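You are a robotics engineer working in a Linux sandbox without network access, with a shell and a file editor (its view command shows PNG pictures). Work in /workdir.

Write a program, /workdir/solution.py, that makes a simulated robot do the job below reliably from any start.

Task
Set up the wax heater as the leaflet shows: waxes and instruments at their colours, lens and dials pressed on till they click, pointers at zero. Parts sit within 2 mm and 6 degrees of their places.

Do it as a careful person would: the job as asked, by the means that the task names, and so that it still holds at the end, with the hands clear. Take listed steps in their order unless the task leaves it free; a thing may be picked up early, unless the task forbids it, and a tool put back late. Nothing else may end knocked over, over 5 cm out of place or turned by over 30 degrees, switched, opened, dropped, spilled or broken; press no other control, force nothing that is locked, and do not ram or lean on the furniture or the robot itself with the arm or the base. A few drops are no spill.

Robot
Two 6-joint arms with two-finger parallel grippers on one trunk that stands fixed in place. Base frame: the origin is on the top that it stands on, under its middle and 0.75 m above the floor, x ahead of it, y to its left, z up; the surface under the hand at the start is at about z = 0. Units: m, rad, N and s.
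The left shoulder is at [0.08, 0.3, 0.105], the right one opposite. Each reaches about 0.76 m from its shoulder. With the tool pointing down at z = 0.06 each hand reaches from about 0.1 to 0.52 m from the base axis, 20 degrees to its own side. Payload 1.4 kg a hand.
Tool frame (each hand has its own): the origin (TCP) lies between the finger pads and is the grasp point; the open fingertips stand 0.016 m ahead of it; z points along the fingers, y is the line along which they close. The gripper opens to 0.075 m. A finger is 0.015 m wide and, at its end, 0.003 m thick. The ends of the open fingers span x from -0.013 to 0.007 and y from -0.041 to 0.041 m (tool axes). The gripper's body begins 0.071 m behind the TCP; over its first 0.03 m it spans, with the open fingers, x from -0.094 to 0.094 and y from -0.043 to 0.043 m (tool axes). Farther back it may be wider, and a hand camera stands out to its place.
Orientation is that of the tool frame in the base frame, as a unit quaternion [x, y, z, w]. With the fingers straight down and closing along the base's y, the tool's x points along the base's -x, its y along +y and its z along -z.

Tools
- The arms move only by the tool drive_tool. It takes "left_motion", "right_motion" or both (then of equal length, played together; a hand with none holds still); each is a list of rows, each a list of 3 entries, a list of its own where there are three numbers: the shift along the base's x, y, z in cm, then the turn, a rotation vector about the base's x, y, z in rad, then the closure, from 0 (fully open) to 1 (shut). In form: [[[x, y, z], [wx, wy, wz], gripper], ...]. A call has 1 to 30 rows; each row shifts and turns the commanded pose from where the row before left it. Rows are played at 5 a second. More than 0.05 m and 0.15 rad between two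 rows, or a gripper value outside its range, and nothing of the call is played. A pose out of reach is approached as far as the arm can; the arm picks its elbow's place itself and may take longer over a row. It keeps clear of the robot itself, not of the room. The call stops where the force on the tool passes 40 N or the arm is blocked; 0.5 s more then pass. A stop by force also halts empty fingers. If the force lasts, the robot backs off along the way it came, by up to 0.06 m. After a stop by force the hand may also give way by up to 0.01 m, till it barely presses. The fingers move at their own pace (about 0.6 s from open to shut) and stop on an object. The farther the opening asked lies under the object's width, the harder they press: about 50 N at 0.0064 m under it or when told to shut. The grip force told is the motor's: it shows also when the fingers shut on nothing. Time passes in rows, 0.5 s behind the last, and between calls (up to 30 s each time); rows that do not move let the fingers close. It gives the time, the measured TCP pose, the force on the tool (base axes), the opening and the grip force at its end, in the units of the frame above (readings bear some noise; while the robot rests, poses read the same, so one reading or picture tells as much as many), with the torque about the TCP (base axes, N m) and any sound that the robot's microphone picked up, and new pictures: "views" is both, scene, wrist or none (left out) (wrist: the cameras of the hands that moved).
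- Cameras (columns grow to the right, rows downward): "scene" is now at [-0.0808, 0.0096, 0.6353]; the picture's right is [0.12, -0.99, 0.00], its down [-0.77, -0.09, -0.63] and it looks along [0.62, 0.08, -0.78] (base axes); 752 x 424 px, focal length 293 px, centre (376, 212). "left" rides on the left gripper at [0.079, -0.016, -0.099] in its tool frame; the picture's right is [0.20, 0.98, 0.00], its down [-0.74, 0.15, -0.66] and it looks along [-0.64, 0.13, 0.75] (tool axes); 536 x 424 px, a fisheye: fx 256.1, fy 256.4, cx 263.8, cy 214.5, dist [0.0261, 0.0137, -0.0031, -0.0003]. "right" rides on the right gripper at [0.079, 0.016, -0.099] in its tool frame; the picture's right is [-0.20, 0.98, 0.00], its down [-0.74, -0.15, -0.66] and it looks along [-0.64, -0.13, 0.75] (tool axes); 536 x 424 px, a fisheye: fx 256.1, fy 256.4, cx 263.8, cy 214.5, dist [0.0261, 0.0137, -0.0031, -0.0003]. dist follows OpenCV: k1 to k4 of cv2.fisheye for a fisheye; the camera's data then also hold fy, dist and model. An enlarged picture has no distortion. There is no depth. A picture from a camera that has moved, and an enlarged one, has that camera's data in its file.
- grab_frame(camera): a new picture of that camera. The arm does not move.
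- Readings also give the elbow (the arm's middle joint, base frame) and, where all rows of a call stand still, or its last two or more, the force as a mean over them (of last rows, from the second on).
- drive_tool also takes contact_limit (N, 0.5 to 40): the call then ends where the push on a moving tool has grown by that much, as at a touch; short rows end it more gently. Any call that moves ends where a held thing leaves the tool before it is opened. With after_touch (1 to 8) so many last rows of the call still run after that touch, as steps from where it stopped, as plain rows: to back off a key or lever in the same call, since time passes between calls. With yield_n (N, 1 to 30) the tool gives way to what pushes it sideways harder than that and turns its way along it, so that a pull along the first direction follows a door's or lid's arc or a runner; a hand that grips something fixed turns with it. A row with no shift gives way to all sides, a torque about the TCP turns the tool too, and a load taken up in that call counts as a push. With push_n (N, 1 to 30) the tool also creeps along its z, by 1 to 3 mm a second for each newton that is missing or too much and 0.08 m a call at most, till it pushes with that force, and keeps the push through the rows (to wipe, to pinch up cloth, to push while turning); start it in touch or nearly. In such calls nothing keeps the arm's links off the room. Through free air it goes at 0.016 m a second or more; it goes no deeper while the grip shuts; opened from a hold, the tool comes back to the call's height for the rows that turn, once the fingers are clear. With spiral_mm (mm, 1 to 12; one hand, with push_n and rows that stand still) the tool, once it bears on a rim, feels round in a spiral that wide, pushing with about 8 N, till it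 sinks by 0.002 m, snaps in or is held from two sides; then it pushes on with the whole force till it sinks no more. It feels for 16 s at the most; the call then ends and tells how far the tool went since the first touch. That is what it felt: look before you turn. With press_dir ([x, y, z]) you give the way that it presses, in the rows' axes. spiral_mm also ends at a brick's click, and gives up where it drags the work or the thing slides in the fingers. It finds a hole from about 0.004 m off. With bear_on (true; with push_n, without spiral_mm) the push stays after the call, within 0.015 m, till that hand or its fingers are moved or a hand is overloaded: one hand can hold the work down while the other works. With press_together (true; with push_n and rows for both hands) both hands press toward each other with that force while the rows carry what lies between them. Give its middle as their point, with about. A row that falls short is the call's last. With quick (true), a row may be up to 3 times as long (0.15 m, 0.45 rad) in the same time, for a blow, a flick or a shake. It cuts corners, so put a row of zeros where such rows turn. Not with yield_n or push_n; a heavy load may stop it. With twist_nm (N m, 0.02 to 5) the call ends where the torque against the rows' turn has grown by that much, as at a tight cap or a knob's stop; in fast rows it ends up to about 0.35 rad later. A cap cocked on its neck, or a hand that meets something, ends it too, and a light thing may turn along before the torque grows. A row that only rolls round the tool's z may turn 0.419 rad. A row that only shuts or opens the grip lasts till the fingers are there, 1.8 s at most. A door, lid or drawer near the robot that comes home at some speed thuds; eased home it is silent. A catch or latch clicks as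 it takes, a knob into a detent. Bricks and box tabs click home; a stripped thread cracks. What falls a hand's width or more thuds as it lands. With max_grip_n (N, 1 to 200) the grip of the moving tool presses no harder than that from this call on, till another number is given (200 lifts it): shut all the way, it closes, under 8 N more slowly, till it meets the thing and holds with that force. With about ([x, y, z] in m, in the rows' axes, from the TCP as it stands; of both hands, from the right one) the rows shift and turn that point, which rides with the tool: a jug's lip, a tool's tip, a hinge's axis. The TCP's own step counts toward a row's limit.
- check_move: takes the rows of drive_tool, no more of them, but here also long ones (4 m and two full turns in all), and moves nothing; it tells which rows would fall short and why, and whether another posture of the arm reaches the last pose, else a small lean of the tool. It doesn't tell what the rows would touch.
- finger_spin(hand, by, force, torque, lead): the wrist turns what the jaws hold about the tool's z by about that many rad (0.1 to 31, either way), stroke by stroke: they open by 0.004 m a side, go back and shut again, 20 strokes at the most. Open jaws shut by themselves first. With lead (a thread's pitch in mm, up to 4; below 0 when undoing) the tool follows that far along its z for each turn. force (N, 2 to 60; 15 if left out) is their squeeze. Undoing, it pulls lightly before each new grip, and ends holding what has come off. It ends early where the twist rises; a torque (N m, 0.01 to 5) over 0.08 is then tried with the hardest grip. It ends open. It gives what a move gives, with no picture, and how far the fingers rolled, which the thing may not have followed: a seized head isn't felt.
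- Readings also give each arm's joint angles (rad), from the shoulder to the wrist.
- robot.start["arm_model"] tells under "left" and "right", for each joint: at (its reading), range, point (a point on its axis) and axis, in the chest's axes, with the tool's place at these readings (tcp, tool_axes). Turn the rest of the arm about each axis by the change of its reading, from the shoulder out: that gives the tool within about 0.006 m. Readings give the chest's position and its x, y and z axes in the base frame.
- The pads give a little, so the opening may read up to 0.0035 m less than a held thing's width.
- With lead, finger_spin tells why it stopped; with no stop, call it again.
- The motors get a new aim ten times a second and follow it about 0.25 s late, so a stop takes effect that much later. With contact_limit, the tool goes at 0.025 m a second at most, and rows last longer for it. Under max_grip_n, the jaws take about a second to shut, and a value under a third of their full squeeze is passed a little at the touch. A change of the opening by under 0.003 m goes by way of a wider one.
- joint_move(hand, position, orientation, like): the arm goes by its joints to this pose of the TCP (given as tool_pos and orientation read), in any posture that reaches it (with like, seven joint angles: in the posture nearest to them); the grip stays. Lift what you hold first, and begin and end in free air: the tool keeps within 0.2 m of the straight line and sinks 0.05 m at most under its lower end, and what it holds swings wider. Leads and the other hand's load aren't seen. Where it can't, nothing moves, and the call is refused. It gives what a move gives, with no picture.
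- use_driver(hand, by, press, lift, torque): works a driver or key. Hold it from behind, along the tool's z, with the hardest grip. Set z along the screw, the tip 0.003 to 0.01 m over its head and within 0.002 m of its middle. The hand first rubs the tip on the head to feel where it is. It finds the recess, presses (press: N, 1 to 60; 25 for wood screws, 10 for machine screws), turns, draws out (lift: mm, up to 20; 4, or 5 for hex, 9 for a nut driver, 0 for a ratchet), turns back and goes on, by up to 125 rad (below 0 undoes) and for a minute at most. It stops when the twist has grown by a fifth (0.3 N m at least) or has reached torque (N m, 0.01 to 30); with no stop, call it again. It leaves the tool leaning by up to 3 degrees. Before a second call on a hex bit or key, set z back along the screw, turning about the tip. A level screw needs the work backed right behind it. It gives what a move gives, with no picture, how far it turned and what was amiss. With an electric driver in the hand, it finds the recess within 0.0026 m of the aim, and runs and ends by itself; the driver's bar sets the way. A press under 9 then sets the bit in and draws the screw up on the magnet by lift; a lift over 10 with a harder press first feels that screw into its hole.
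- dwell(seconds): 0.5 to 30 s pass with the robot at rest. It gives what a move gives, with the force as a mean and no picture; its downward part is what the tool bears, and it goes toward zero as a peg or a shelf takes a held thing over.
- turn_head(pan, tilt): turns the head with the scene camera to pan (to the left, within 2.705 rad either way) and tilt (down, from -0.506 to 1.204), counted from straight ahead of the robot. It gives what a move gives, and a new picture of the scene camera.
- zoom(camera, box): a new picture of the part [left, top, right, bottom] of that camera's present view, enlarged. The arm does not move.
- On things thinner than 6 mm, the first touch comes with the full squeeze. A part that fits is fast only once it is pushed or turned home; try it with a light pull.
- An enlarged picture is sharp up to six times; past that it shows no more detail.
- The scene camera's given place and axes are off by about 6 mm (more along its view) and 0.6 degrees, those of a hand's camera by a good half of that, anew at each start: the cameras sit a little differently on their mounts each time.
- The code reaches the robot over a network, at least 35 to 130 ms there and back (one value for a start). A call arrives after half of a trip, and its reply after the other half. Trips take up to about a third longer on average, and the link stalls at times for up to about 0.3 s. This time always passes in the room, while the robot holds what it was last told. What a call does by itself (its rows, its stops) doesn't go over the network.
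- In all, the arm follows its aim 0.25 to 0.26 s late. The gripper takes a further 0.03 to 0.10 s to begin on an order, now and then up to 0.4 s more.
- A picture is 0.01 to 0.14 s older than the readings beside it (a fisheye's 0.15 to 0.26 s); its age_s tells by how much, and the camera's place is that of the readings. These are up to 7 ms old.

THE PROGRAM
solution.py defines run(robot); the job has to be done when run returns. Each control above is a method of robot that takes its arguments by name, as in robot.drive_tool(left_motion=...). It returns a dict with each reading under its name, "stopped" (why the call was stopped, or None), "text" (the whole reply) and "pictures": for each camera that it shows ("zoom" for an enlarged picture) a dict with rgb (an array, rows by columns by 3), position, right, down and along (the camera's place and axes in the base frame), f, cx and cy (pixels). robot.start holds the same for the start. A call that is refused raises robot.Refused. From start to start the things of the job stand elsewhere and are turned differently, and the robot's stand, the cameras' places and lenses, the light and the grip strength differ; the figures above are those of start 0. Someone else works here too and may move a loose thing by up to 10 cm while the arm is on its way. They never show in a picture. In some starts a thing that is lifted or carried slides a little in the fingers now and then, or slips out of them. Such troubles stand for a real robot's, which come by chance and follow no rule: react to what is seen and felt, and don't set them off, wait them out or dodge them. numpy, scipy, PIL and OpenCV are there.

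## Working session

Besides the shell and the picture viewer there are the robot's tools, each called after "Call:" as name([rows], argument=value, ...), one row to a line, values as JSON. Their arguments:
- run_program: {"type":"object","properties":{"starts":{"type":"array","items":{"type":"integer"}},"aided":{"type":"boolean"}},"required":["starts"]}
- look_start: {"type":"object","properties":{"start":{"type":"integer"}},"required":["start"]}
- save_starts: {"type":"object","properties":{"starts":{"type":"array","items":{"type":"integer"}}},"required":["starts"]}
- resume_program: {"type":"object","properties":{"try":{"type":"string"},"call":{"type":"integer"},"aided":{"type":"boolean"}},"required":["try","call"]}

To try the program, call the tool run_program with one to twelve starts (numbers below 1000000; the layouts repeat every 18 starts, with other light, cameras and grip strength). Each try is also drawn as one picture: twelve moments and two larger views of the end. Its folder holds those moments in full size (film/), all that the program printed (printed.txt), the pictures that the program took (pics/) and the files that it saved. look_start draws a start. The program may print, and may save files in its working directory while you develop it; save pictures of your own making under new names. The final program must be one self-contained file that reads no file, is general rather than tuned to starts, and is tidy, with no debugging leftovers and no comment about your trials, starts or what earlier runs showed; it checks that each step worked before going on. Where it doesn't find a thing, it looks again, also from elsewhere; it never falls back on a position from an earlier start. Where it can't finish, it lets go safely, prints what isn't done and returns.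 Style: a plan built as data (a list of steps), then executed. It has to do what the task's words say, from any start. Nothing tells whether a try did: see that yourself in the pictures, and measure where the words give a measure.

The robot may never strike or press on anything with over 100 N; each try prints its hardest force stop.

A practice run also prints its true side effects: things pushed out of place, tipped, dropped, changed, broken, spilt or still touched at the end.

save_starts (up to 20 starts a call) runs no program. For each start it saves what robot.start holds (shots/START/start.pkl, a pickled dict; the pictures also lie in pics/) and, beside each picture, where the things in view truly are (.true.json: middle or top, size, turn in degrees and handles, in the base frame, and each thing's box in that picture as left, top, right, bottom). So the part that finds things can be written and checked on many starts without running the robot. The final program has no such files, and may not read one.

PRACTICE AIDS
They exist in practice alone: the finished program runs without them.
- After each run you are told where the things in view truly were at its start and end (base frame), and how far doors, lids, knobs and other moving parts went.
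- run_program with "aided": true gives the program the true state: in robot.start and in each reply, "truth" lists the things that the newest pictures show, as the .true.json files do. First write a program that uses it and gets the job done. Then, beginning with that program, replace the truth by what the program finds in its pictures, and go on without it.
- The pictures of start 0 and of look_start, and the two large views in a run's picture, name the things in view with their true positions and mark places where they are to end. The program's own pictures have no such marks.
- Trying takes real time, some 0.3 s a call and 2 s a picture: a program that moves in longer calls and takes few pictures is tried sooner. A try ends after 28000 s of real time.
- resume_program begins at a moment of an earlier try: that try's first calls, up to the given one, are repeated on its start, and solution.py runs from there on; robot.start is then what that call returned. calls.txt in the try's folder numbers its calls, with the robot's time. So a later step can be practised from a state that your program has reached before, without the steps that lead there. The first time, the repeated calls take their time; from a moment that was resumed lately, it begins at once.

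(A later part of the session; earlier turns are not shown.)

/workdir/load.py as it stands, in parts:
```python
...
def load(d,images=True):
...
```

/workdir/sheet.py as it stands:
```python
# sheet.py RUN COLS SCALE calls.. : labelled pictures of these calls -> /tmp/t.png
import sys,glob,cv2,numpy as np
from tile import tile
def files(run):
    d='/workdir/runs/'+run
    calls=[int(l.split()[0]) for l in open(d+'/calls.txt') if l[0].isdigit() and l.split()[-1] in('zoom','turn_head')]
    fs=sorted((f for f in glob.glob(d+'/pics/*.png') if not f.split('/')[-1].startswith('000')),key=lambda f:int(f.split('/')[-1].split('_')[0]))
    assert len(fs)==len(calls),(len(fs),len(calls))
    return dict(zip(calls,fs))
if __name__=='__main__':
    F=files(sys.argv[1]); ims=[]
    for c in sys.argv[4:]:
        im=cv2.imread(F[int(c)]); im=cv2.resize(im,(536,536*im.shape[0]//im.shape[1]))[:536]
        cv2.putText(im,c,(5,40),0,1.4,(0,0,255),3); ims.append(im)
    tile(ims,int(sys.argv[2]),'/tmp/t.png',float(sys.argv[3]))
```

View /tmp/t.png

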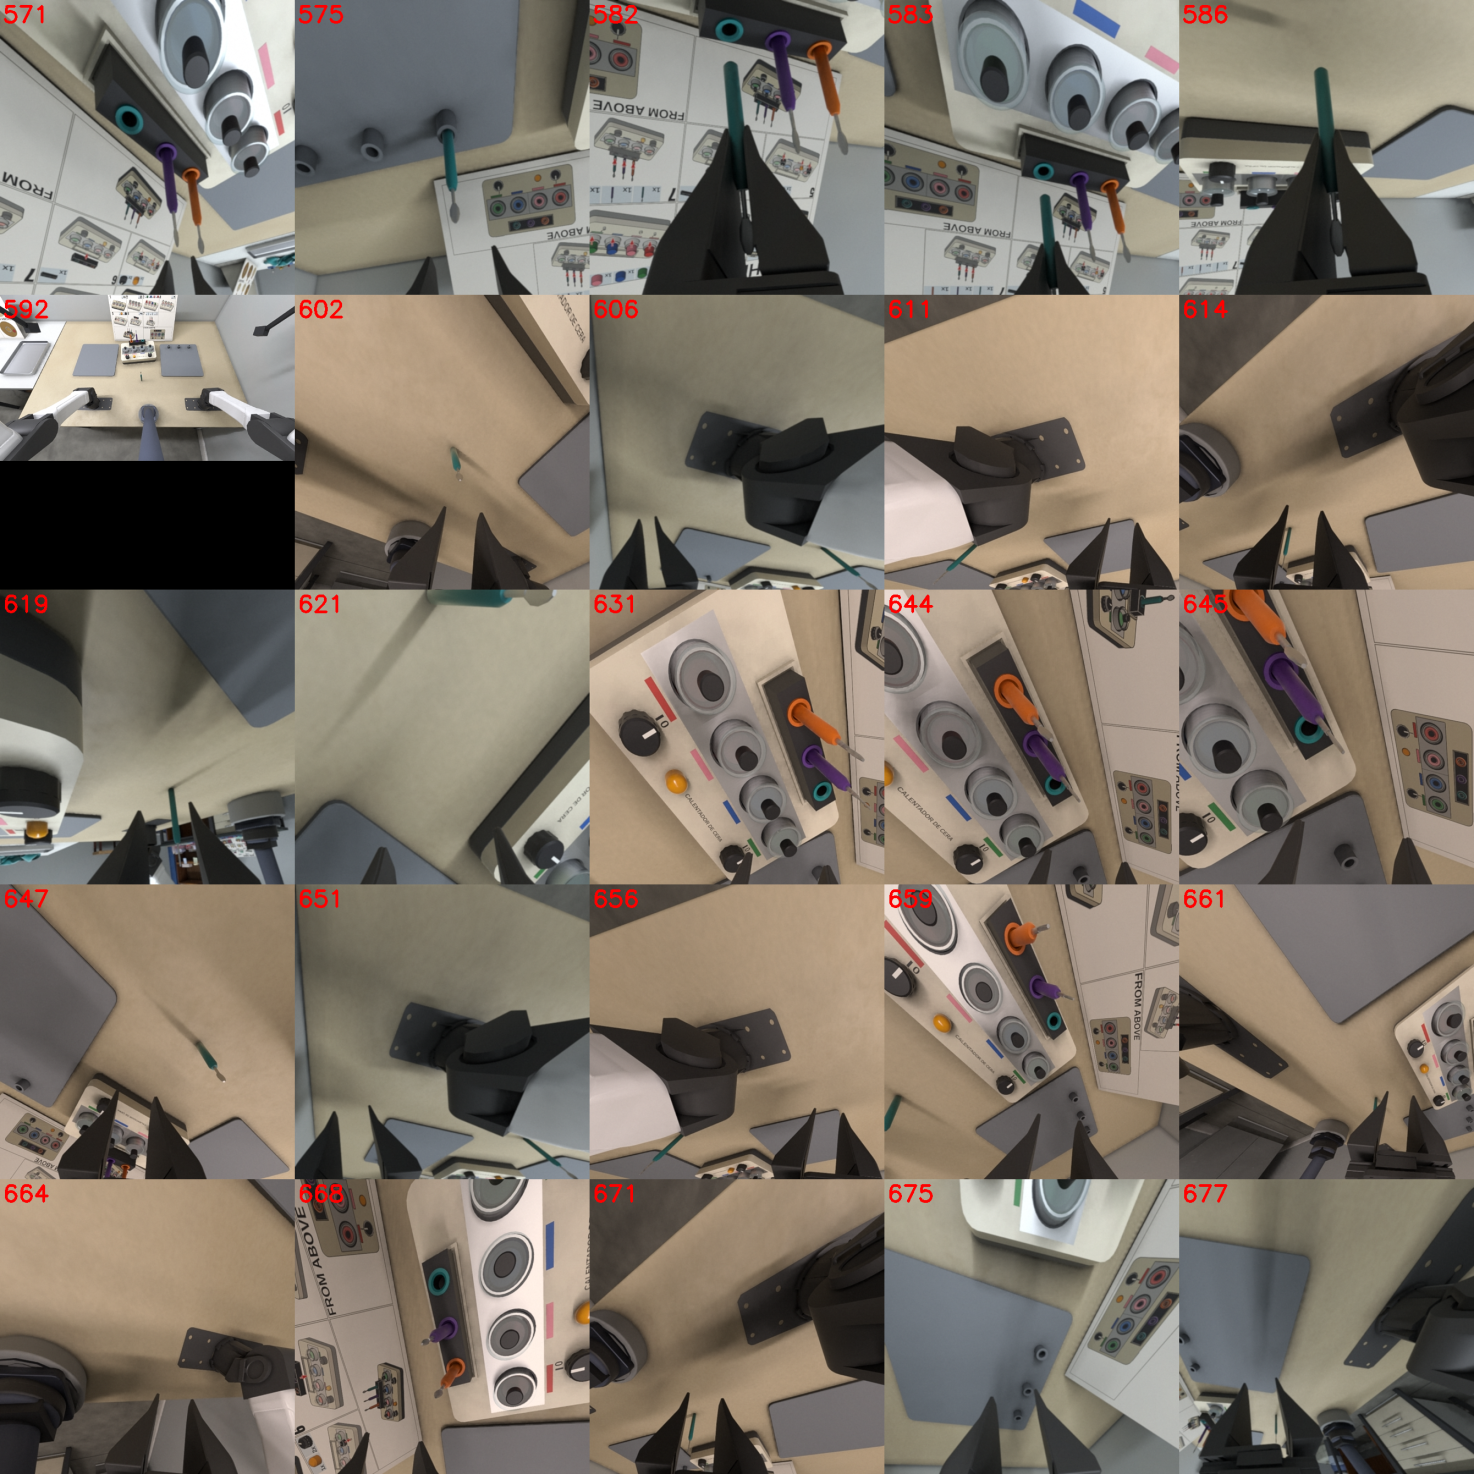

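```bash
cd /workdir && cat src/plan.py
```

```text
# ---------------------------------------------------------------- planning
RISE, GAP, RELAY_COST = 0.05, 0.005, 5.0
LEANS = np.radians(np.arange(-170, 181, 10))
ACROSS_HEIGHT = rot(X * np.pi / 2)
WIDE_SPAN, PADS = 0.062, Pose(Z * 0.009)
SKEWS = [PADS.moved(Z * 0, rot(Y * b) @ X * a) @ PADS.inv for a in (0.25, 0.5, 0.75) for b in np.arange(16) * np.pi / 8]
# Holds: the point (x, z) of the part between the pads, how far behind the fingertips it lies and the width held, in mm; a cost.
# None: as deep as the table lets the fingertips go when the part lies on it.
HOLDS = {'pot': ((0, 34, 5, 36, 1.5), (0, 31.5, 5, 36, 0.5), (0, 31, 7, 36, 0.3), (0, 24, 8, 36, 0)),
         'plug': ((0, 23, 4.5, 27, 0.3), (0, 22, 4, 27, 0.3), (0, 21, 5, 27, 0.3), (0, 14, 7, 27, 0)),
         'lid': ((0, 16, 4.5, 14, 0), (0, 17.5, 4.5, 14, 0.5), (0, 19, 4.5, 14, 1.5), (0, 6.5, 4, 39, 4)),
         'lens': ((0, 6.5, 4, 16, 0), (0, 7.5, 4, 16, 1), (0, 8.5, 4, 16, 2.5), (0, 7.5, 2.5, 16, 3)),
         'dial': ((0, 8, 5, 25, 0), (0, 10, 5, 25, 0.6), (0, 12, 5, 25, 2)),
         'stand': ((0, 18, 8, 22, 0), (0, 23, 6, 22, 0.6), (18, 18, 8, 22, 0.6), (-18, 18, 8, 22, 0.6), (40, 16, 8, 22, 2), (-40, 16, 8, 22, 2),
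                   (42, 23, 6, 22, 3), (-42, 23, 6, 22, 3), (18, 14, 7, 28, 0.6), (-18, 14, 7, 28, 0.6), (40, 14, 7, 30, 1), (-40, 14, 7, 30, 1)),
         'instrument': ((0, 44, 10, 9, 0.3), (0, 52, 10, 9, 0), (0, 62, 10, 9, 0.3), (0, 50, None, 9, 3), (0, 14, None, 9, 5), (0, 66, None, 9, 4))}
# A round part that lies along a wall is taken by its two ends: how far past its axis the fingertips go, in mm.
END_HOLDS = {'pot': 0, 'plug': 2, 'lens': 3.5, 'dial': 3}


def tightness(gap):
    return np.where(gap > 0.0008, 6 * np.exp(-np.maximum(gap, 0) / 0.002), np.inf)


def way_out(tools):
    """The direction in which the hand leaves a grasp: upward, but square to the line on which it closes."""
    way = Z - tools.R[..., 1] * tools.R[..., 2, 1:2]
    return way / np.linalg.norm(way, axis=-1, keepdims=True)


def raised(tools, height):
    return Pose(tools.p + way_out(tools) * height, tools.R)


class Grips:
    """The ways to hold a kind of part: tool poses in the part's axes, by hold, lean and spin.
    An instrument is held so that the hand's camera does not see it end on."""

    def __init__(self, kind):
        spins = np.arange(24) * np.pi / 12 if kind.is_round else (0, np.pi)
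        axes = np.array([[tool_axes(spin, lean) for spin in spins] for lean in LEANS])
        tools, costs = [], []
        for x, z, bite, width, cost in HOLDS[kind.name]:
            R = ACROSS_HEIGHT @ axes if kind is STAND and width > 22 else axes
            if bite is None:
                steep = np.abs(np.sin(LEANS))[:, None, None]
                bite, cost = (3.1 - 6 * np.sqrt(1 - steep ** 2)) / np.maximum(steep, 0.6), np.where(steep[..., 0] > 0.6, cost, np.inf)
            tools.append(Pose(np.array([x, 0, z]) / 1000 - R[..., 2] * (TIP - bite / 1000), R))
            balls = hand_balls('left', width / 1000 + 0.02)
            points = tools[-1] @ balls[:, :3]
            costs.append(cost + tightness(np.min([(s.distance(points) - balls[:, 3]).min(-1) for s in kind.pieces], 0)))
        widths = [hold[3] / 1000 for hold in HOLDS[kind.name]]
        for flip in (0, np.pi)[:2 * (kind.name in END_HOLDS)]:
            R = np.array([[rot(Z * spin) @ ACROSS_HEIGHT @ tool_axes(flip, 0) for spin in spins]] * len(LEANS))
            tools.append(Pose(kind.middle - R[..., 2] * (TIP - END_HOLDS[kind.name] / 1000), R))
            costs.append(np.where(LEANS == 0, 4, np.inf)[:, None] * np.ones(len(spins)))
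            widths.append(kind.height)
        self.tools, self.cost, self.width = stack(tools), np.array(costs), np.array(widths)
        if kind in INSTRUMENTS:
            self.cost += np.interp(np.degrees(LEANS), (-20, 0, 10, 20), (7, 1.5, 0.5, 0))[:, None]
        if kind in PLUGS:
            flipped = Pose(Z * kind.height, rot(X * np.pi)) @ self.tools
            self.tools = Pose(np.concatenate([self.tools.p, flipped.p], 2), np.concatenate([self.tools.R, flipped.R], 2))
            self.cost = np.tile(self.cost, 2)


GRIPS = functools.lru_cache(None)(Grips)


def rise_over(tool, kind, pose):
    """How far the hand must rise from a grasp to be clear of a part at pose."""
    return max(RISE, (pose @ kind.hull)[:, 2].max() - (tool @ (Z * TIP))[2] + 0.028)


def efforts(arm, tools, width, solids, slack=0.0, give=0.0):
    """How awkward it is to come down on each of these tool poses and leave again.
    The last slack metres are not gone; give is by how much a way may be tighter than usual."""
    cost = np.full(len(tools.p), np.inf)
    down, roll = -tools.up[:, 2], tools.R[:, 2, 1]
    rows = np.flatnonzero((down > 0.45 - 40 * give) & (np.abs(roll) < 0.6))
    margin = np.minimum(*(joint_margin(arm.solve(raised(tools[rows], h))) for h in (slack, slack + RISE)))
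    rows, margin = (a[margin > 0.05 - 20 * give] for a in (rows, margin))
    cost[rows] = (np.arccos(np.minimum(down[rows], 1)) / 0.55) ** 2 + (roll[rows] / 0.5) ** 2 + 6 * np.exp(-margin / 0.08)
    balls = hand_balls(arm.hand, width + 2 * GAP)
    for height, spare in ((0, 0), (0.02, 0.001), (RISE, 0.006))[:3 if solids else 1]:
        cost[rows] += tightness(clearance(raised(tools[rows], slack + height), balls, solids, 0.02) - spare + give)
        rows = rows[np.isfinite(cost[rows])]
    if solids and len(rows):
        ways = [raised(tools[rows], slack + h) for h in (0, 0.025, RISE)]
        gap = np.min([guard_gap(arm.hand, arm.solve(way), width + 2 * GAP) for way in ways], 0)
        cost[rows] += np.where(gap > -0.008, 3 * np.exp(-gap.clip(-0.008) / 0.005), np.inf)
        cost[rows] += tightness(np.min([wrist_gap(arm.hand, way, solids) for way in ways], 0) + 4 * give)
    return cost


def effort_table(arms, kind, pose, solids, slack=0.0, give=0.0):
    """The efforts of all grips of a part at pose, by arm, hold, lean and spin."""
    grips = GRIPS(kind)
    table = np.full((len(arms), *grips.cost.shape), np.inf)
    for width in set(grips.width):
        chosen = (grips.width == width)[:, None, None] & np.isfinite(grips.cost) & (grips.tools.up @ pose.R[2] < -0.4)
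        for i, arm in enumerate(arms):
            table[i][chosen] = efforts(arm, pose @ grips.tools[chosen], width, solids, slack, give)
    return table


def skewed_table(arms, part, solids, skew):
    """The same for wide open fingers that come down askew, and turn the part as they shut."""
    grips = GRIPS(part.kind)
    straight = part.pose @ grips.tools
    tools, table = straight @ skew, np.full((len(arms), *grips.cost.shape), np.inf)
    chosen = np.isfinite(grips.cost) & (np.abs(tools.R - straight.R)[..., 2, 1] < 0.3) & (tools.up[..., 2] < -0.4)
    for i, arm in enumerate(arms):
        table[i][chosen] = efforts(arm, tools[chosen], WIDE_SPAN, solids + part.solids(), give=0.001)
    return table + 2 + 8 * np.arccos(skew.R[1, 1])


def bearings(off):
    """Poses of the shut fingers on a wax that lies so far off the middle of its pot, counted from there, with their costs:
    the farther behind its own middle they bear, the less it tips when they draw it."""
    balls = hand_balls('left', 0)
    R = np.array([tool_axes(spin, lean) @ rot(Z * roll) for spin in np.arange(12) * np.pi / 6
                  for lean in np.radians([0, 10, 20, 30, 40]) for roll in np.arange(8) * np.pi / 4])
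    undersides = Pose(Z * 0, R) @ balls[:, :3] - Z * balls[:, 3:]
    heights = undersides[..., 2] - undersides[..., 2].min(1, keepdims=True)
    touch = np.average(undersides, 1, np.repeat(heights[..., None] < 0.0004, 3, 2))
    levers = np.array([-0.003, 0, 0.002, 0.004])
    places = off + unit(off) * levers[:, None, None] - touch
    reach = np.linalg.norm((places[:, :, None] + undersides)[..., :2], axis=-1) + balls[:, 3]
    lever, row = np.nonzero((reach * (heights < WAX_DEPTH)).max(2) < 0.0138)
    return Pose(places[lever, row], R[row]), -500 * levers[lever]


def free_spots(room, part, near):
    """Level places with room around them, for setting a part down."""
    points = np.array([(x, y, 0.0) for x in np.arange(0.14, 0.47, 0.02) for y in np.arange(-0.56, 0.57, 0.02)])
    radius = part.kind.radius
    things = [s for s in room.solids(part) if s not in room.mats]
    free = np.min([s.distance(points + Z * 0.01) for s in things], 0) - radius
    even = np.min([np.abs(np.abs(m.pose.inv @ points)[:, :2].max(1) - m.half[0]) for m in room.mats], 0) > radius + 0.008
    merit = np.where(even & (free > 0.02), np.minimum(free, 0.07) - 0.15 * np.linalg.norm(points - near, axis=1), -np.inf)
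    spots = []
    while np.isfinite(merit.max()) and len(spots) < 14:
        spots.append(points[merit.argmax()])
        merit[np.linalg.norm(points - spots[-1], axis=1) < 0.075] = -np.inf
    return spots


def rests(room, part, near):
    """Poses in which a part could be set down on its way."""
    kind, turns = part.kind, [rot(Z * a) for a in np.arange(12) * np.pi / 6]
    attitudes = [] if kind in INSTRUMENTS else turns if kind in (DIAL, STAND) else turns[:1]
    if part.pose.up[2] < 0.7 or kind in INSTRUMENTS:
        tipped = [rot(Y * np.radians(a)) for a in kind.rests if a % 180 and not 150 < a < 180] + [ACROSS_HEIGHT, ACROSS_HEIGHT.T] * (kind is STAND)
        attitudes = attitudes + [R @ T for R in turns for T in tipped]
    return [kind.resting(spot, R, room.level(spot)) for spot in free_spots(room, part, near) for R in attitudes]


class Move:
    """One carry of a part by one arm. grasp: the tool's pose on the part before the fingers shut, and span what they straddle;
    hold: the part's pose in the tool, and width what they hold; taken: the hold since it was gripped or last slid;
    goal: the part's pose where it is put; is_last: whether that is its seat; tries: how often it was taken there."""

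    def __init__(self, cost, arm, part, grasp, span, hold, width, goal, is_last):
        self.cost, self.arm, self.part, self.grasp, self.span = cost, arm, part, grasp, span
        self.hold, self.taken, self.width, self.goal, self.is_last = hold, hold, width, goal, is_last
        self.tries = 0

    @property
    def tool(self):
        return self.part.pose @ self.grasp

    @property
    def rise(self):
        return rise_over(self.tool, self.part.kind, self.part.pose)


def plan_move(arms, room, part, seat, slack, licence, allows):
    """The first move of the easiest way to bring part to seat, or None. With a licence of 1 the way may lead over rests on
    the table; with 2 it may also be tight and begin askew. allows(arm, tool, span) has the last word on the grasp."""
    kind, solids, grips, give = part.kind, room.solids(part), GRIPS(part.kind), 0.001 * (licence > 1)
    poses = [seat] + (rests(room, part, (part.pose.p + seat.p) * [0.3, 0.5, 0]) if licence else [])
    skews = [Pose(Z * 0)] + SKEWS * (licence > 1)
    starts = np.array([effort_table(arms, kind, part.pose, solids, 0, give)] + [skewed_table(arms, part, solids, s) for s in skews[1:]])
    first = starts.min(0) + grips.cost
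    for failed in part.failures:
        first[arms.index(failed.arm)] += 3 * ((grips.tools.R * failed.hold.R.T).sum((-1, -2)) > 2.8)
    tables = [effort_table(arms, kind, seat, solids, slack, give)] + [effort_table(arms, kind, pose, []) for pose in poses[1:]]
    tables[0] += 25 * np.exp(-((seat @ grips.tools).R @ arms[0].mount.p)[..., 2].clip(0) / 0.018)  # the camera has to look down on the seat
    checked, refusals = {0}, 0

    def any_spin(n):
        return kind is not STAND and (kind is not DIAL or poses[n].up[2] < 0.7)

    def reduced(n):
        """The efforts at a rest, at the best spin where that is free. A dial on its side has yet to have its pointer set."""
        return tables[n].min(3, keepdims=True) + 0.6 * RELAY_COST * (kind is DIAL) if any_spin(n) else tables[n]

    def tips(n):
        """The steps of lean by which the part may be off that rest when it is let go, with their costs by lean."""
        is_upright = poses[n].up[2] > 0.9
        most = 0 if n == 0 or not (is_upright or kind.is_round) else 6 if is_upright and kind is LID else 3 if is_upright and kind is LENS else 2
        onto_dome = kind is LENS and not is_upright
        return [(k, np.where(onto_dome & (k * LEANS < 0), 5 * k ** 4, 0.4 * k * k)) for k in range(-most, most + 1)]

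    def put_cost(n):
        return np.min([np.roll(reduced(n), -k, 2) + costs[:, None] for k, costs in tips(n)], 0)

    shape = first.shape if kind in (DIAL, STAND) else (*first.shape[:3], 1)
    picks, puts = (np.array([np.broadcast_to(f(n), shape) for n in range(len(poses))], np.float32) for f in (reduced, put_cost))
    while True:
        left = np.where(np.arange(len(poses)), np.inf, 0.0)
        for _ in range(4):
            onward = (puts + left[:, None, None, None, None]).min(0)
            totals = (picks + (onward + grips.cost[..., :shape[3]])).reshape(len(poses), -1)
            left[1:] = totals[1:].min(1) + RELAY_COST
        index = np.unravel_index((first + onward).argmin(), first.shape)
        cost = (first + onward)[index]
        if not np.isfinite(cost):
            return None
        path, at = [], (*index[:3], index[3] % shape[3])
        while len(path) < 5 and path[-1:] != [0]:
            path.append(int((puts[(slice(None), *at)] + left).argmin()))
            at = np.unravel_index(totals[path[-1]].argmin(), shape)
        if checked.issuperset(path):
            skew = starts[(slice(None), *index)].argmin()
            grasp, span = grips.tools[index[1:]] @ skews[skew], WIDE_SPAN if skew else grips.width[index[1]]
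            if allows(arms[index[0]], part.pose @ grasp, span):
                break
            refusals += 1
            first[index] = np.inf
            first[index[0], :, max(index[2] - 1, 0):index[2] + 2, max(index[3] - 1, 0):index[3] + 2] += 0.25 * refusals
            first[index[0]] += np.inf if refusals > 30 else 0
        for n in set(path) - checked:
            tables[n] = effort_table(arms, kind, poses[n], solids)
            picks[n], puts[n] = reduced(n), put_cost(n)
            checked.add(n)
    (a, h, lean, spin), n = index, path[0]
    there = np.broadcast_to(reduced(n), first.shape)[a, h, :, spin]
    lean_there = (lean + min(tips(n), key=lambda tip: there[(lean + tip[0]) % 36] + tip[1][lean])[0]) % 36
    spin_there = tables[n][a, h, lean_there].argmin() if any_spin(n) else spin
    hold = grips.tools[h, lean, spin].inv
    goal = poses[n] @ grips.tools[h, lean_there, spin_there] @ hold
    if n:
        goal = kind.resting(goal @ kind.middle, goal.R, room.level(poses[n] @ kind.middle))
    return Move(cost, arms[a], part, grasp, span, hold, grips.width[h], goal, n == 0)


def length(path):
    return (np.abs(np.diff(path, axis=0)) @ [1, 1, 0.7, 0.2, 0.2, 0.1]).sum()


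def tools_along(arm, path):
    steps = [a + (b - a) * t for a, b in zip(path, path[1:]) for t in np.arange(0, 1, 1 / (1 + int(length([a, b]) / 0.04)))]
    return arm.tool_at(np.array(steps + [path[-1]]))


def vias(arm, q):
    """Postures by which to leave or reach motor angles q: first straight above it, then more and more in the open."""
    home = ik(arm.hand, Pose(foot(arm.hand) + [0.24, 0, 0.24], tool_axes(0, 0.5)))
    lifted = [q - [0, min(back, q[1] - LOW[1] - 0.1), 0, 0, 0, 0] for back in (0, 0.1, 0.22, 0.45)]
    return lifted + [q + t * (home - q) * [0, 1, 1, 1, 1, 0] for t in (0.3, 0.6, 1)]


def route(arm, goal, balls, solids, least=0):
    """The shortest path of motor angles to goal that keeps clear of the solids, by vias no earlier than the least."""
    start, best = arm.motors(), (np.inf, None)
    for path in sorted(([start, a, b, goal] for a in vias(arm, start)[least:] for b in vias(arm, goal)[least:]), key=length):
        tools = tools_along(arm, path)
        gap = np.minimum(clearance(tools, balls, solids), wrist_gap(arm.hand, tools, solids))
        wanted = np.min([gap[i] + 0.25 * np.linalg.norm(tools.p - tools.p[i], axis=1) for i in (0, -1)], 0)
        best = min(best, ((np.minimum(wanted, 0.027) - gap).max(), path), key=lambda b: b[0])
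        if best[0] < 0.002:
            break
    return [b for a, b in zip(best[1], best[1][1:]) if np.abs(a - b).max() > 1e-9] or [goal]


GAZE = unit((-0.36, 0, 0.93))


def polar(hand, radius, azimuth, height, tilt, spin=0.0):
    return Pose(foot(hand) + [radius * np.cos(azimuth), radius * np.sin(azimuth), height], tool_axes(azimuth, tilt) @ rot(-Z * spin))


@functools.lru_cache(None)
def stations(hand):
    """Tool poses in free air from which to look at the table."""
    return stack([polar(hand, r, -SIDE[hand] * a, h, tilt, spin) for r in (0.16, 0.23, 0.3, 0.37, 0.44) for a in np.arange(-2, 1.9, 0.15)
                  for h in (0.14, 0.21) for tilt in (-0.2, 0.1, 0.4) for spin in (0, -0.8, 0.8, -1.5, 1.5)])


def viewpoints(arm, point, room, most, slant=0.0):
    """The stations from which the arm's camera sees point best, at about that angle to the vertical, with their costs."""
    tools = stations(arm.hand)
    eyes = (tools @ arm.mount).p
    far = np.linalg.norm(point - eyes, axis=1)
    sight = (point - eyes) / far[:, None]
    cost = (1 - (sight * (tools.R @ GAZE)).sum(1)) / 0.03 + np.abs(np.cos(slant) + sight[:, 2]) / 0.1 + ((far - 0.22) / 0.1) ** 2
    for solid in BASES + room.leaflet + [heater_body(room.heater)]:
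        cost[solid.hides(point + Z * 0.01, eyes)] += 10
    ranks, rows = np.argsort(cost), []
    is_open = (joint_margin(arm.solve(tools)) > 0.08) & (wrist_gap(arm.hand, tools, room.solids()) > 0.02)
    for some in np.array_split(ranks[is_open[ranks]], 12):
        if len(rows) < most:
            rows += list(some[clearance(tools[some], hand_balls(arm.hand, OPENING), room.solids() + COLUMNS, 0.04) > 0.03])
    return tools[rows[:most]], cost[rows[:most]]
```

```bash
cd /workdir && cat src/space.py src/dev.py src/resumed.py mk.sh; python3 -c "
import sheet,json
F=sheet.files('036_start159')
for c in (575,582,583,602): print(c,F[c], json.load(open(F[c][:-3]+'json')))
"
```

```text
# ---------------------------------------------------------------- free space
def beam(a, b, half):
    along = unit(b - a)
    across = unit(np.cross(along, Z + 1e-3 * X))
    return Solid(Pose((a + b) / 2, np.column_stack([along, across, np.cross(along, across)])), (np.linalg.norm(b - a) / 2 + half, half, half))


def bones(hand, q):
    """An arm's bulk, without its base."""
    shoulder, elbow, wrist, centre, tcp, R = chain(hand, q)
    tool = Pose(tcp, R)
    return [beam(shoulder, elbow, 0.034), beam(elbow, wrist, 0.04), beam(wrist, centre, 0.036), Solid(Pose(elbow), (0.055,) * 3),
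            Solid(tool @ Pose((-0.04, 0, -0.06)), (0.06, 0.05, 0.08)), beam(tool @ (0, 0, -0.125), tool @ (0.095, -0.019 * SIDE[hand], -0.114), 0.022)]


BASES = [Solid(Pose(foot(hand) + Z * 0.06), (0.052, 0.052, 0.085), True) for hand in SIDE]
BASES += [Solid(Pose((0.015, 0, 0)), (0.052, 0.052, 0.05), True)]
POST = beam(np.array([0.015, 0, 0.05]), np.array([-0.2, 0, 0.6]), 0.02)
COLUMNS = [Solid(Pose(foot(hand)), (0.052, 0.052, 0.28), True) for hand in SIDE] + [BASES[-1], POST]
WAITING = {hand: beam(np.array([0.08, -0.3 * side, 0.105]), np.array([-0.083, -0.3 * side, 0.313]), 0.038) for hand, side in SIDE.items()}
BASE_PLATES = [Solid(Pose(foot(hand)), (0.036, 0.1, 0.003)) for hand in SIDE]

FINGER = np.array([(x, y, z, r) for z, x0, x1, n, y, r in (
    (14.7, -4.7, 5.2, 3, 1.3, 1.3), (10, -8.3, 5, 4, 1.9, 1.9), (4, -13, 4.5, 4, 2.6, 2.5), (-3, -19, 4, 5, 3.4, 3), (-11, -26, 4, 5, 4.2, 3.6),
    (-20, -35, 3, 5, 6, 5.5), (-30, -44, 1, 5, 8.3, 7.5), (-41, -53, 0, 4, 11.3, 10), (-56, -86, -2, 6, 14, 13)) for x in np.linspace(x0, x1, n)]) / 1000
BODY = np.array([(x, y, -79, 19) for x in (-86, -58, -31, -3) for y in (-28, 0, 28)] + [(-44, 0, -110, 34), (-44, 0, -140, 36), (-44, 0, -180, 50)]
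                + [(x, -0.2 * x, -120, 15) for x in (10, 35, 60)] + [(95, -19, -114, 22)]) / 1000
GUARD_FINGER = np.array([(1, 0, 11, 22), (-5, 1, -30, 31), (0, 21, -58, 22), (-64, 2, -63, 42)]) / 1000
GUARD_BODY = np.array([(-69, -22, -84, 39), (-7, 32, -75, 27), (-12, -18, -74, 38), (84, -22, -58, 11), (86, -19, -105, 24), (-44, -7, -178, 76)]) / 1000
GUARDED = np.array([(60, side * y, z, r) for side in (1, -1) for y, z, r in ((300, 102, 50), (367, 43, 28), (233, 43, 28))]
                   + [(1, 0, 33, 37)] + [(38 - 0.393 * z, 0, z, 12) for z in range(50, 250, 25)]) / 1000


def hand_balls(hand, opening, finger=FINGER, body=BODY):
    """The gripper as balls in the tool's axes: rows of middle and radius."""
    finger = finger + [0, opening / 2, 0, 0]
    return np.vstack([finger, finger * [1, -1, 1, 1], body * [1, SIDE[hand], 1, 1]])


def guard_gap(hand, motors, opening):
    """About how far the hand is, at these motor angles, from being stopped by the robot's guard against hitting itself."""
    balls = hand_balls(hand, opening, GUARD_FINGER, GUARD_BODY)
    points = fk(hand, motors) @ balls[:, :3]
    return np.min([(np.linalg.norm(points - ball[:3], axis=-1) - ball[3] - balls[:, 3]).min(-1) for ball in GUARDED], 0)


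def wrist_gap(hand, tools, solids):
    """How far the motor that stands out from the wrist stays from the solids, with some room to spare."""
    centres = tools.p - tools.R @ TOOL
    axes = np.cross(tools.up, np.cross(Z, centres - foot(hand)))
    motors = centres + 0.062 * axes / np.linalg.norm(axes, axis=-1, keepdims=True)
    return np.min([solid.distance(motors) for solid in solids + [WAITING[hand]]], 0) - 0.055


def clearance(tools, balls, solids, most=0.03, table=True):
    """How far the balls stay from the solids and the table, at each of these tool poses."""
    points = tools @ balls[:, :3]
    least = np.minimum((points[..., 2] - balls[:, 3]).min(-1) + (not table), most)
    middle = balls[:, :3].mean(0)
    reach = (np.linalg.norm(balls[:, :3] - middle, axis=1) + balls[:, 3]).max() + most
    middles, low = (tools @ middle[None])[:, 0], (points[..., 2] - balls[:, 3]).min(0, initial=1.0)
    for solid in solids:
        rows = np.flatnonzero((solid.distance(middles) < reach) & (least > -0.003))
        used = np.flatnonzero(low < solid.corners()[:, 2].max() + most)
        if len(rows) and len(used):
            least[rows] = np.minimum(least[rows], (solid.distance(points[rows[:, None], used]) - balls[used, 3]).min(-1))
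    return least


TRIM = [Solid(Pose((0, FRAME_Y, DECK)), (0.0586, 0.0157, 0.005)), Solid(Pose(STUB), (0.0045, 0.0045, 0.006), True)]
TRIM += [Solid(Pose(p), (0.003, 0.003, 0.009), True) for p in SHAFTS]


class Room:
    """What stands on the table. done: the steps whose parts sit on the heater; ghosts: finds that proved false."""

    def __init__(self):
        self.heater, self.eye = None, None
        self.mats, self.sides, self.leaflet, self.holders = [], [], [], []
        self.loose, self.done, self.ghosts = [], [], []

    def level(self, point):
        """The height of what lies under a point."""
        under = [s for s in self.mats + BASE_PLATES + [heater_body(self.heater)] if s.distance(point * [1, 1, 0] + Z * 0.001) < 0]
        return max([s.pose.p[2] + s.half[2] for s in under], default=0.0)

    def fitted(self, heater, without=None):
        """The solids of the parts that sit on a heater at that pose."""
        return [s for step in self.done if step is not without for s in step.kind.solids(heater @ step.seat)]

    def is_under_lid(self, step):
        return step.kind is not LID and any(lid.kind is LID and np.allclose(step.seat.p[:2], lid.seat.p[:2]) for lid in self.done)

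    def on_show(self):
        """The steps done whose parts lie open to knocks: a wax is safe in its pot, and a pot under its lid."""
        return [step for step in self.done if step.kind not in PLUGS and not self.is_under_lid(step)]

    def heater_shape(self):
        return HeaterShape(self.fitted(Pose(Z * 0)))

    def unfitted(self):
        return {kind: n - sum(step.kind is kind for step in self.done) for kind, n in STOCK.items()}

    def doubts(self, part):
        """Whether a find may well be false: a weak one, above all if it seems overturned or its kind was found falsely before."""
        is_odd = part.pose.up[2] < 0.5 and part.kind not in PLUGS or any(ghost.kind is part.kind for ghost in self.ghosts)
        return not part.is_checked and part.score < (0.66 if is_odd else 0.58)

    def missing(self):
        return {kind: n - sum(part.kind is kind for part in self.loose) for kind, n in self.unfitted().items()}

    def lacks(self, kinds):
        return any(self.missing()[kind] > 0 for kind in kinds)

    def solids(self, without=None):
        heater = [heater_body(self.heater)] + [Solid(self.heater @ s.pose, s.half, s.is_round) for s in TRIM] + self.fitted(self.heater)
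        parts = [s for part in self.loose if part is not without for s in part.solids()]
        return BASES + BASE_PLATES + [POST] + self.mats + self.sides + self.leaflet + self.holders + heater + parts

# ---- development logging (not part of the final program)
import pickle, time as _time, resource
CAP = 1100
class Logged:
    def __init__(s, robot):
        s._r = robot; s.start = robot.start; s.Refused = robot.Refused; s.log = [('start', {}, s._strip(robot.start))]; s.n = 0
    def _strip(s, r):
        o = {k: v for k, v in r.items() if k != 'pictures'}
        o['pictures'] = {c: {k: v for k, v in p.items() if k != 'rgb'} for c, p in (r.get('pictures') or {}).items()}
        return o
    def __getattr__(s, name):
        def call(**kw):
            s.n += 1
            if s.n > CAP: raise SystemError('call cap')
            try:
                r = getattr(s._r, name)(**kw)
            except s.Refused as e:
                s.log.append((name, kw, {'refused': str(e), 'pictures': {}})); raise
            s.log.append((name, kw, s._strip(r)))
            return r
        return call
    def dump(s):
        pickle.dump(s.log, open('log.pkl', 'wb'))
np.set_printoptions(precision=1,suppress=True,linewidth=200,legacy='1.25')
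_OUT=open('out.txt','w'); _KEPT=[]; _LOG=[None]
def say(*a): print('[%d]'%_LOG[0].n,*['%.3g'%x if isinstance(x,(float,np.floating)) else x for x in a],file=_OUT,flush=True)
def _plain(x):
    if isinstance(x,Pose): return ('Pose',x.p,x.R)
    return tuple(_plain(y) for y in x) if isinstance(x,(list,tuple)) else x
def keep(*a): _KEPT.append((_LOG[0].n,)+_plain(a))
def _dev(go):
    def run(robot):
        robot=_LOG[0]=Logged(robot); t=_time.process_time()
        try: go(robot)
        except Exception:
            import traceback; say(traceback.format_exc())
        finally:
            say('cpu',_time.process_time()-t,'MB',resource.getrusage(0).ru_maxrss//1000); robot.dump(); pickle.dump(_KEPT,open('kept.pkl','wb'))
    return run
run=_dev(run)

# ---- development only: a short plan, begun in the middle of an earlier try
_full_plan, _run = make_plan, run
def make_plan():
    return _full_plan()[:1]
_choose = Job.choose
def choose(self, step, parts):
    return _choose(self, step, [min(parts, key=lambda p: np.linalg.norm(p.middle - self.room.heater.p))])
Job.choose = choose
def run(robot):
    robot.start['pictures'] = {c: robot.grab_frame(camera=c)['pictures'][c] for c in ('left', 'right')}
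    _run(robot)
cd /workdir; [ $# = 0 ] && set plan motion sight job
cat $(for f in kin cam fit turned shapes parts survey space arm "$@" dev; do echo src/$f.py; done) > solution.py
575 /workdir/runs/036_start159/pics/622_zoom.png {'position': [0.3318, -0.1237, 0.205], 'right': [0.1778, 0.9783, 0.1066], 'down': [0.3272, -0.1609, 0.9312], 'along': [0.9281, -0.1308, -0.3487], 'f': 366.3, 'cx': 310.5, 'cy': 495.4, 'age_s': 0.208}
582 /workdir/runs/036_start159/pics/629_zoom.png {'position': [0.3503, -0.0242, 0.2084], 'right': [-0.4319, 0.8939, 0.1202], 'down': [0.3492, 0.0428, 0.9361], 'along': [0.8316, 0.4462, -0.3306], 'f': 420.9, 'cx': 278.3, 'cy': 275.1, 'age_s': 0.207}
583 /workdir/runs/036_start159/pics/630_zoom.png {'position': [0.3498, -0.0237, 0.208], 'right': [-0.4333, 0.8934, 0.1187], 'down': [0.3495, 0.0451, 0.9359], 'along': [0.8308, 0.4469, -0.3318], 'f': 309.1, 'cx': 308.0, 'cy': 473.1, 'age_s': 0.2}
602 /workdir/runs/036_start159/pics/649_zoom.png {'position': [0.2546, 0.1009, 0.2468], 'right': [0.6437, -0.764, 0.0458], 'down': [-0.6275, -0.4925, 0.6031], 'along': [-0.4382, -0.4169, -0.7963], 'f': 262.9, 'cx': 302.3, 'cy': 418.7, 'age_s': 0.215}
```

```bash
cd /workdir && cat src/arm.py; cat src/cam.py | head -50; cat lib.py; grep -n turn_head runs/036_start159/calls.txt | awk '{printf "%s ", $1}'
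```

```text
# ---------------------------------------------------------------- the arms
OPENING, TIP = 0.075, 0.016
STIFFNESS = np.array([80, 80, 80, 10, 10, 10])


def jacobian(hand, q, point):
    shoulder, elbow, wrist, centre, _, R = chain(hand, q)
    s = SIDE[hand]
    turned = rot(-s * Z * q[0])
    roll = turned @ rot(Y * (q[1] + q[2] + q[3] - np.pi))[:, 0]
    axes = np.array([-s * Z, *[turned[:, 1]] * 3, s * roll, -s * R[:, 2]])
    return np.vstack([np.cross(axes, point - np.array([foot(hand), shoulder, elbow, wrist, centre, centre])).T, axes.T])


def fused(given, sightings):
    """The pose that agrees best with several sightings of it, and its information matrix."""
    info = sum(weight for _, weight in sightings)
    step = np.linalg.solve(info, sum(weight @ pose.minus(given) for pose, weight in sightings))
    return given.moved(step[:3], step[3:]), info


class Arm:
    """One arm. Its joints' zeros, the stand of its foot and its camera's seat are estimated from what the camera sees."""

    def __init__(self, link, hand):
        self.link, self.hand = link, hand
        self.closure, self.cast = 0.0, np.zeros(2)
        self.command, self.rests = self.read(), 2
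        self.lens = View(link.last['pictures'][hand])
        self.given_mount = self.read().inv @ Pose(self.lens.p, self.lens.R)
        self.mount_prior = (self.given_mount, spread(0.004, 0.005))
        self.forget()

    def forget(self):
        """Drops all that was learnt from sightings."""
        self.zero, self.base, self.datum, self.sightings = np.zeros(6), Pose(Z * 0), np.zeros(3), []
        self.mount = self.mount_prior[0]

    def reading(self, name):
        return self.link.last[f'{self.hand}_{name}']

    def read(self):
        return Pose(self.reading('tool_pos'), Rotation.from_quat(self.reading('orientation')).as_matrix())

    def motors(self, read=None):
        q = ik(self.hand, read or self.read())
        return np.delete(self.reading('joint angles'), 2) if np.isnan(q).any() else q

    def tool_at(self, motors):
        """Where the tool truly is at these motor angles."""
        return self.base @ fk(self.hand, motors + self.zero)

    def tool(self, read=None):
        return self.tool_at(self.motors(read))

    def solve(self, pose):
        """The motor angles that truly put the tool at pose."""
        return ik(self.hand, self.base.inv @ pose) - self.zero

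    def rows(self, path, pace):
        """Rows from the present command along a path of motor angles; pace is the longest step."""
        poses, q = [], self.motors(self.command)
        for goal in path:
            probe = [fk(self.hand, q + (goal - q) * t) for t in np.linspace(0, 1, 7)]
            steps = np.array([b.minus(a) for a, b in zip(probe, probe[1:])])
            need = np.maximum(np.linalg.norm(steps[:, :3], axis=1) / pace, np.linalg.norm(steps[:, 3:], axis=1) / 0.13)
            n = max(1, int(np.ceil(need.max() * 6)))
            poses += [fk(self.hand, q + (goal - q) * k / n) for k in range(1, n + 1)]
            q = goal
        steps = [b.minus(a) for a, b in zip([self.command] + poses, poses)]
        return [[(d[:3] * 100).tolist(), d[3:].tolist(), self.closure] for d in steps], poses[-1]

    def follow(self, path, pace=0.04, rest=0, **options):
        """Drives along a path of motor angles; tells why it was stopped, if it was."""
        return self.link.drive({self: path}, pace, rest, **options)

    def rest(self):
        """Takes in that the arm stands free where it was told to: after a stop, its command is known only roughly."""
        self.rests = min(self.rests + 1, 6)
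        self.command = self.command.moved(*np.split(self.read().minus(self.command) / self.rests, 2))

    def pushing(self, motors, point, force):
        """The command under which the arm, held at these motor angles, pushes with that force at that point."""
        return motors + jacobian(self.hand, motors + self.zero, point)[:3].T @ force / STIFFNESS

    def reaches(self, path):
        """Whether the robot's guard against hitting itself lets the arm follow a path of motor angles."""
        path = [self.motors(self.command), *path]
        counts = [np.abs(b - a).max() for a, b in zip(path, path[1:])]
        counts = [1 + int(count / max(0.12, sum(counts) / (30 - len(path)))) for count in counts]
        poses = [self.command] + [fk(self.hand, q) for a, b, n in zip(path, path[1:], counts) for q in np.linspace(a, b, n + 1)[1:]]
        rows = [[(d[:3] * 100).tolist(), d[3:].tolist(), self.closure] for d in (b.minus(a) for a, b in zip(poses, poses[1:]))]
        return 'fall short' not in self.link.call('check_move', **{self.hand + '_motion': rows})['text']

    def picture(self, point, radius):
        """A view of the hand's camera at its true place, enlarged around a ball, with the fingers masked."""
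        view = self.link.zoom(self.hand, self.lens, (self.tool() @ self.mount).inv @ point, radius)
        view.read = Pose(view.p, view.R) @ self.given_mount.inv
        self.place(view)
        view.mask, view.cast = view.blank(), self.cast
        for finger in Fingers(self.reading('grip_width')).both:
            view.paint(view.mask, view.tool @ finger.rings.reshape(-1, 3), 2 + 0.006 * view.f[0])
        return view

    def place(self, view):
        view.tool = self.tool(view.read)
        eye = view.tool @ self.mount
        view.p, view.R = eye.p, eye.R

    def find_fingers(self):
        """Learns from a picture of the fingers where the camera sits on the hand."""
        view, origin = self.picture(self.tool() @ (Z * 0.005), 0.05), Pose(Z * 0)
        view.p, view.R, view.mask = self.mount.p, self.mount.R, None
        fit = Fit(view, Fingers(self.reading('grip_width'))).near([origin], 0.012, spread(0.005, 0.002))
        if fit.score > 0.45:
            self.mount_prior = fused(self.mount, [self.mount_prior, fit.sighting(origin, spread(0.0003, 1.0))])
            self.mount = self.mount_prior[0]
        say('fingers', self.hand, fit.score, self.mount.minus(self.given_mount) * 1000)
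        return fit.score > 0.45

    def learn(self, fit, known, doubt, is_datum=False):
        """Takes in that the fitted thing is at known, to within doubt; gives where it now appears to be.
        All datum sightings are of one thing, whose place on the table is estimated along with the arm."""
        view = fit.view
        eye, info = fit.sighting(known, doubt)
        seen = Pose(view.p, view.R).inv @ fit.pose
        datum = np.array([[*X, 0, 0, 0], [*Y, 0, 0, 0], [*np.cross(Z, eye.p - known.p), *Z]]).T * is_datum
        self.sightings.append((self.motors(view.read), eye, info - info @ np.linalg.solve(info + spread(0.0007, 0.003), info), datum))
        keep('sighting', self.hand, self.sightings[-1], self.mount_prior)
        self.adjust()
        self.place(view)
        return Pose(view.p, view.R) @ seen

    def slopes(self, motors, point):
        """How a point of the hand shifts and turns with the joints' zeros and the foot's stand."""
        lever = np.eye(6)
        lever[:3, 3:] = np.cross(np.eye(3), point - self.base @ foot(self.hand)).T
        return np.hstack([jacobian(self.hand, motors + self.zero, self.base.inv @ point), lever])

    def adjust(self):
        """Finds the zeros, the stand, the camera's seat and the datum that agree best with all sightings,
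        and with the fingertips lying within some millimetres of their reading in the middle of the arm's field."""
        (seat, seat_info), nominal = self.mount_prior, Pose(foot(self.hand))
        middle = Pose(nominal.p + [0.337, 0, 0.12], tool_axes(0, 0))
        for turn in range(4):
            stand, tip = self.base @ nominal, self.tool(middle).p
            H = np.diag(1 / np.array([0.05] * 6 + [0.011, 0.004, 0.005, 0.007, 0.018, 0.005] + [1] * 6 + [0.0015, 0.0015, 0.005]) ** 2)
            H[12:18, 12:18] = seat_info
            g = -H @ np.concatenate([self.zero, stand.minus(nominal), self.mount.minus(seat), self.datum])
            J = self.slopes(self.motors(middle), tip)[:3]
            H[:12, :12] += J.T @ J / 0.002 ** 2
            g[:12] += J.T @ (middle.p - tip) / 0.002 ** 2
            for q, eye, weight, datum in self.sightings:
                tool = self.tool_at(q)
                camera = tool @ self.mount
                J = np.hstack([self.slopes(q, camera.p), np.kron(np.eye(2), tool.R), -datum])
                miss = eye.minus(camera) + datum @ self.datum
                weight = weight / (1 + (miss @ weight @ miss / 20 if turn else 0))
                H += J.T @ weight @ J
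                g += J.T @ weight @ miss
            d = np.linalg.solve(H, g)
            self.zero, self.base = self.zero + d[:6], stand.moved(d[6:9], d[9:12]) @ nominal.inv
            self.mount, self.datum = self.mount.moved(d[12:15], d[15:18]), self.datum + d[18:]


class Link:
    """The robot's controls, with the newest readings and the sounds heard."""

    def __init__(self, robot):
        self.robot, self.last, self.heard = robot, robot.start, ''

    def call(self, name, **arguments):
        reply = getattr(self.robot, name)(**arguments)
        if 'left_tool_pos' in reply:
            self.last = reply
        self.heard += str(reply.get('heard', ''))
        return reply

    def drive(self, paths, pace=0.04, rest=0, **options):
        rows, ends = {}, {}
        for arm, path in paths.items():
            rows[arm], ends[arm] = arm.rows(path, pace)
        n = max(len(r) for r in rows.values()) + rest
        for arm in rows:
            rows[arm] += [[[0, 0, 0], [0, 0, 0], arm.closure]] * (n - len(rows[arm]))
        for i in range(0, n, 30):
            reply = self.call('drive_tool', **{arm.hand + '_motion': r[i:i + 30] for arm, r in rows.items()}, **options)
            stopped = reply['stopped'] or ('out of reach' if 'out of reach' in reply['text'] else None)
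            if stopped:
                for arm in rows:
                    arm.command, arm.rests = arm.read(), 0
                return stopped
        for arm in rows:
            arm.command = ends[arm]
        return None

    def zoom(self, camera, whole, local, radius):
        """An enlarged view around a ball given in the camera's own axes."""
        half = np.tan(np.arcsin(min(0.85, radius / np.linalg.norm(local))))
        across = unit(np.cross(Y, local))
        ring = unit(local) + half * np.array([across, -across, np.cross(unit(local), across), np.cross(across, unit(local))])
        px = whole.pixels(ring) + 0.5
        size = whole.rgb.shape[1::-1]
        low, high = np.clip(px.min(0), 0, np.subtract(size, 20)), np.clip(px.max(0), 20, size)
        box = [float(v) for v in (*low, *np.maximum(high, low + 20))]
        return View(self.call('zoom', camera=camera, box=box)['pictures']['zoom'])


# ---------------------------------------------------------------- cameras
class View:
    """A picture with its camera: axes R (columns right, down, along) and place p."""

    def __init__(self, pic):
        self.rgb = np.ascontiguousarray(pic['rgb'][:, :, :3])
        self.p = np.array(pic['position'], float)
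        u, _, vt = np.linalg.svd(np.array([pic['right'], pic['down'], pic['along']], float).T)
        self.R = u @ vt
        self.f = np.array([pic['f'], pic.get('fy') or pic['f']], float)
        self.c = np.array([pic['cx'], pic['cy']], float) - 0.5
        self.dist = np.array(pic['dist'], float) if pic.get('model') == 'fisheye' else None
        self.blurs, self.mask, self.cast = {}, None, np.zeros(2)

    def bend(self, theta):
        t2 = theta * theta
        k = self.dist
        return theta * (1 + t2 * (k[0] + t2 * (k[1] + t2 * (k[2] + t2 * k[3]))))

    def pixels(self, local):
        """Pixels of points given in the camera's own axes."""
        if self.dist is None:
            return local[..., :2] / np.maximum(local[..., 2:], 1e-4) * self.f + self.c
        r = np.hypot(local[..., 0], local[..., 1]) + 1e-12
        scale = self.bend(np.arctan2(r, local[..., 2])) / r
        return local[..., :2] * scale[..., None] * self.f + self.c

    def project(self, points):
        return self.pixels((np.asarray(points, float) - self.p) @ self.R)

    def rays(self, px):
        xy = (np.asarray(px, float) - self.c) / self.f
        if self.dist is None:
            local = np.concatenate([xy, np.ones_like(xy[..., :1])], -1)
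        else:
            r = np.linalg.norm(xy, axis=-1, keepdims=True) + 1e-12
            theta = r.copy()
            for _ in range(6):
                theta = theta * r / self.bend(theta)
            local = np.concatenate([xy / r * np.sin(theta), np.cos(theta)], -1)
        return local / np.linalg.norm(local, axis=-1, keepdims=True) @ self.R.T

    def on_level(self, px, z):
        d = self.rays(px)
        return self.p + d * ((z - self.p[2]) / np.minimum(d[..., 2:], -1e-3))

    def blurred(self, step):
        if step not in self.blurs:
import sys,os
sys.path.insert(0,'/workdir')
from load import load
from tile import tile
for f in 'kin cam fit turned shapes parts survey space arm plan motion sight job'.split():
    if os.path.exists(f'/workdir/src/{f}.py'): exec(compile(open(f'/workdir/src/{f}.py').read(),f'/workdir/src/{f}.py','exec'))
np.set_printoptions(precision=4,suppress=True,linewidth=170)
def draw(fit,pose=None,scale=1,im=None,col=(0,255,0),rad=6):
    if im is None: im=cv2.resize(fit.view.rgb[:,:,::-1],None,fx=scale,fy=scale,interpolation=cv2.INTER_CUBIC).copy()
    P,u,n,t=fit.lay(pose or fit.pose,2000)
    for a in u: cv2.circle(im,tuple(np.round(((a+.5)*scale-.5)*8).astype(int)),rad,col,-1,cv2.LINE_AA,3)
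    return im
def pano(d):
    log=load(d if '/' in str(d) else f'/workdir/runs/008_start{d}')
    return stitch([View(r['pictures']['zoom']) for a,k,r in log if a=='zoom' and k['camera']=='scene'][:6],900),log
def say(*a): pass
def keep(*a): pass
def kept(d):
    import pickle
    def un(x):
        if isinstance(x,tuple): return Pose(x[1],x[2]) if len(x)==3 and isinstance(x[0],str) and x[0]=='Pose' else tuple(un(y) for y in x)
        return x
    return [un(k) for k in pickle.load(open(d+'/kept.pkl','rb'))]
def undump(f):
    import pickle
    class U(pickle.Unpickler):
        def find_class(s,mod,name): return globals()[name] if mod=='sol' else super().find_class(mod,name)
        def persistent_load(s,pid): return list(STOCK)[pid[1]] if pid[0]=='kind' else None
    v,*a=U(open(f,'rb')).load()
    v.rgb=cv2.imread(v.rgb)[:,:,::-1].copy() if isinstance(v.rgb,str) else cv2.imdecode(v.rgb,1)
    return (v,*a)
8:8 26:26 44:44 450:450 461:461 592:592 623:623 692:692 777:777 861:861 949:949 1035:1035 1120:1120 1203:1203 1288:1288 1374:1374 
```

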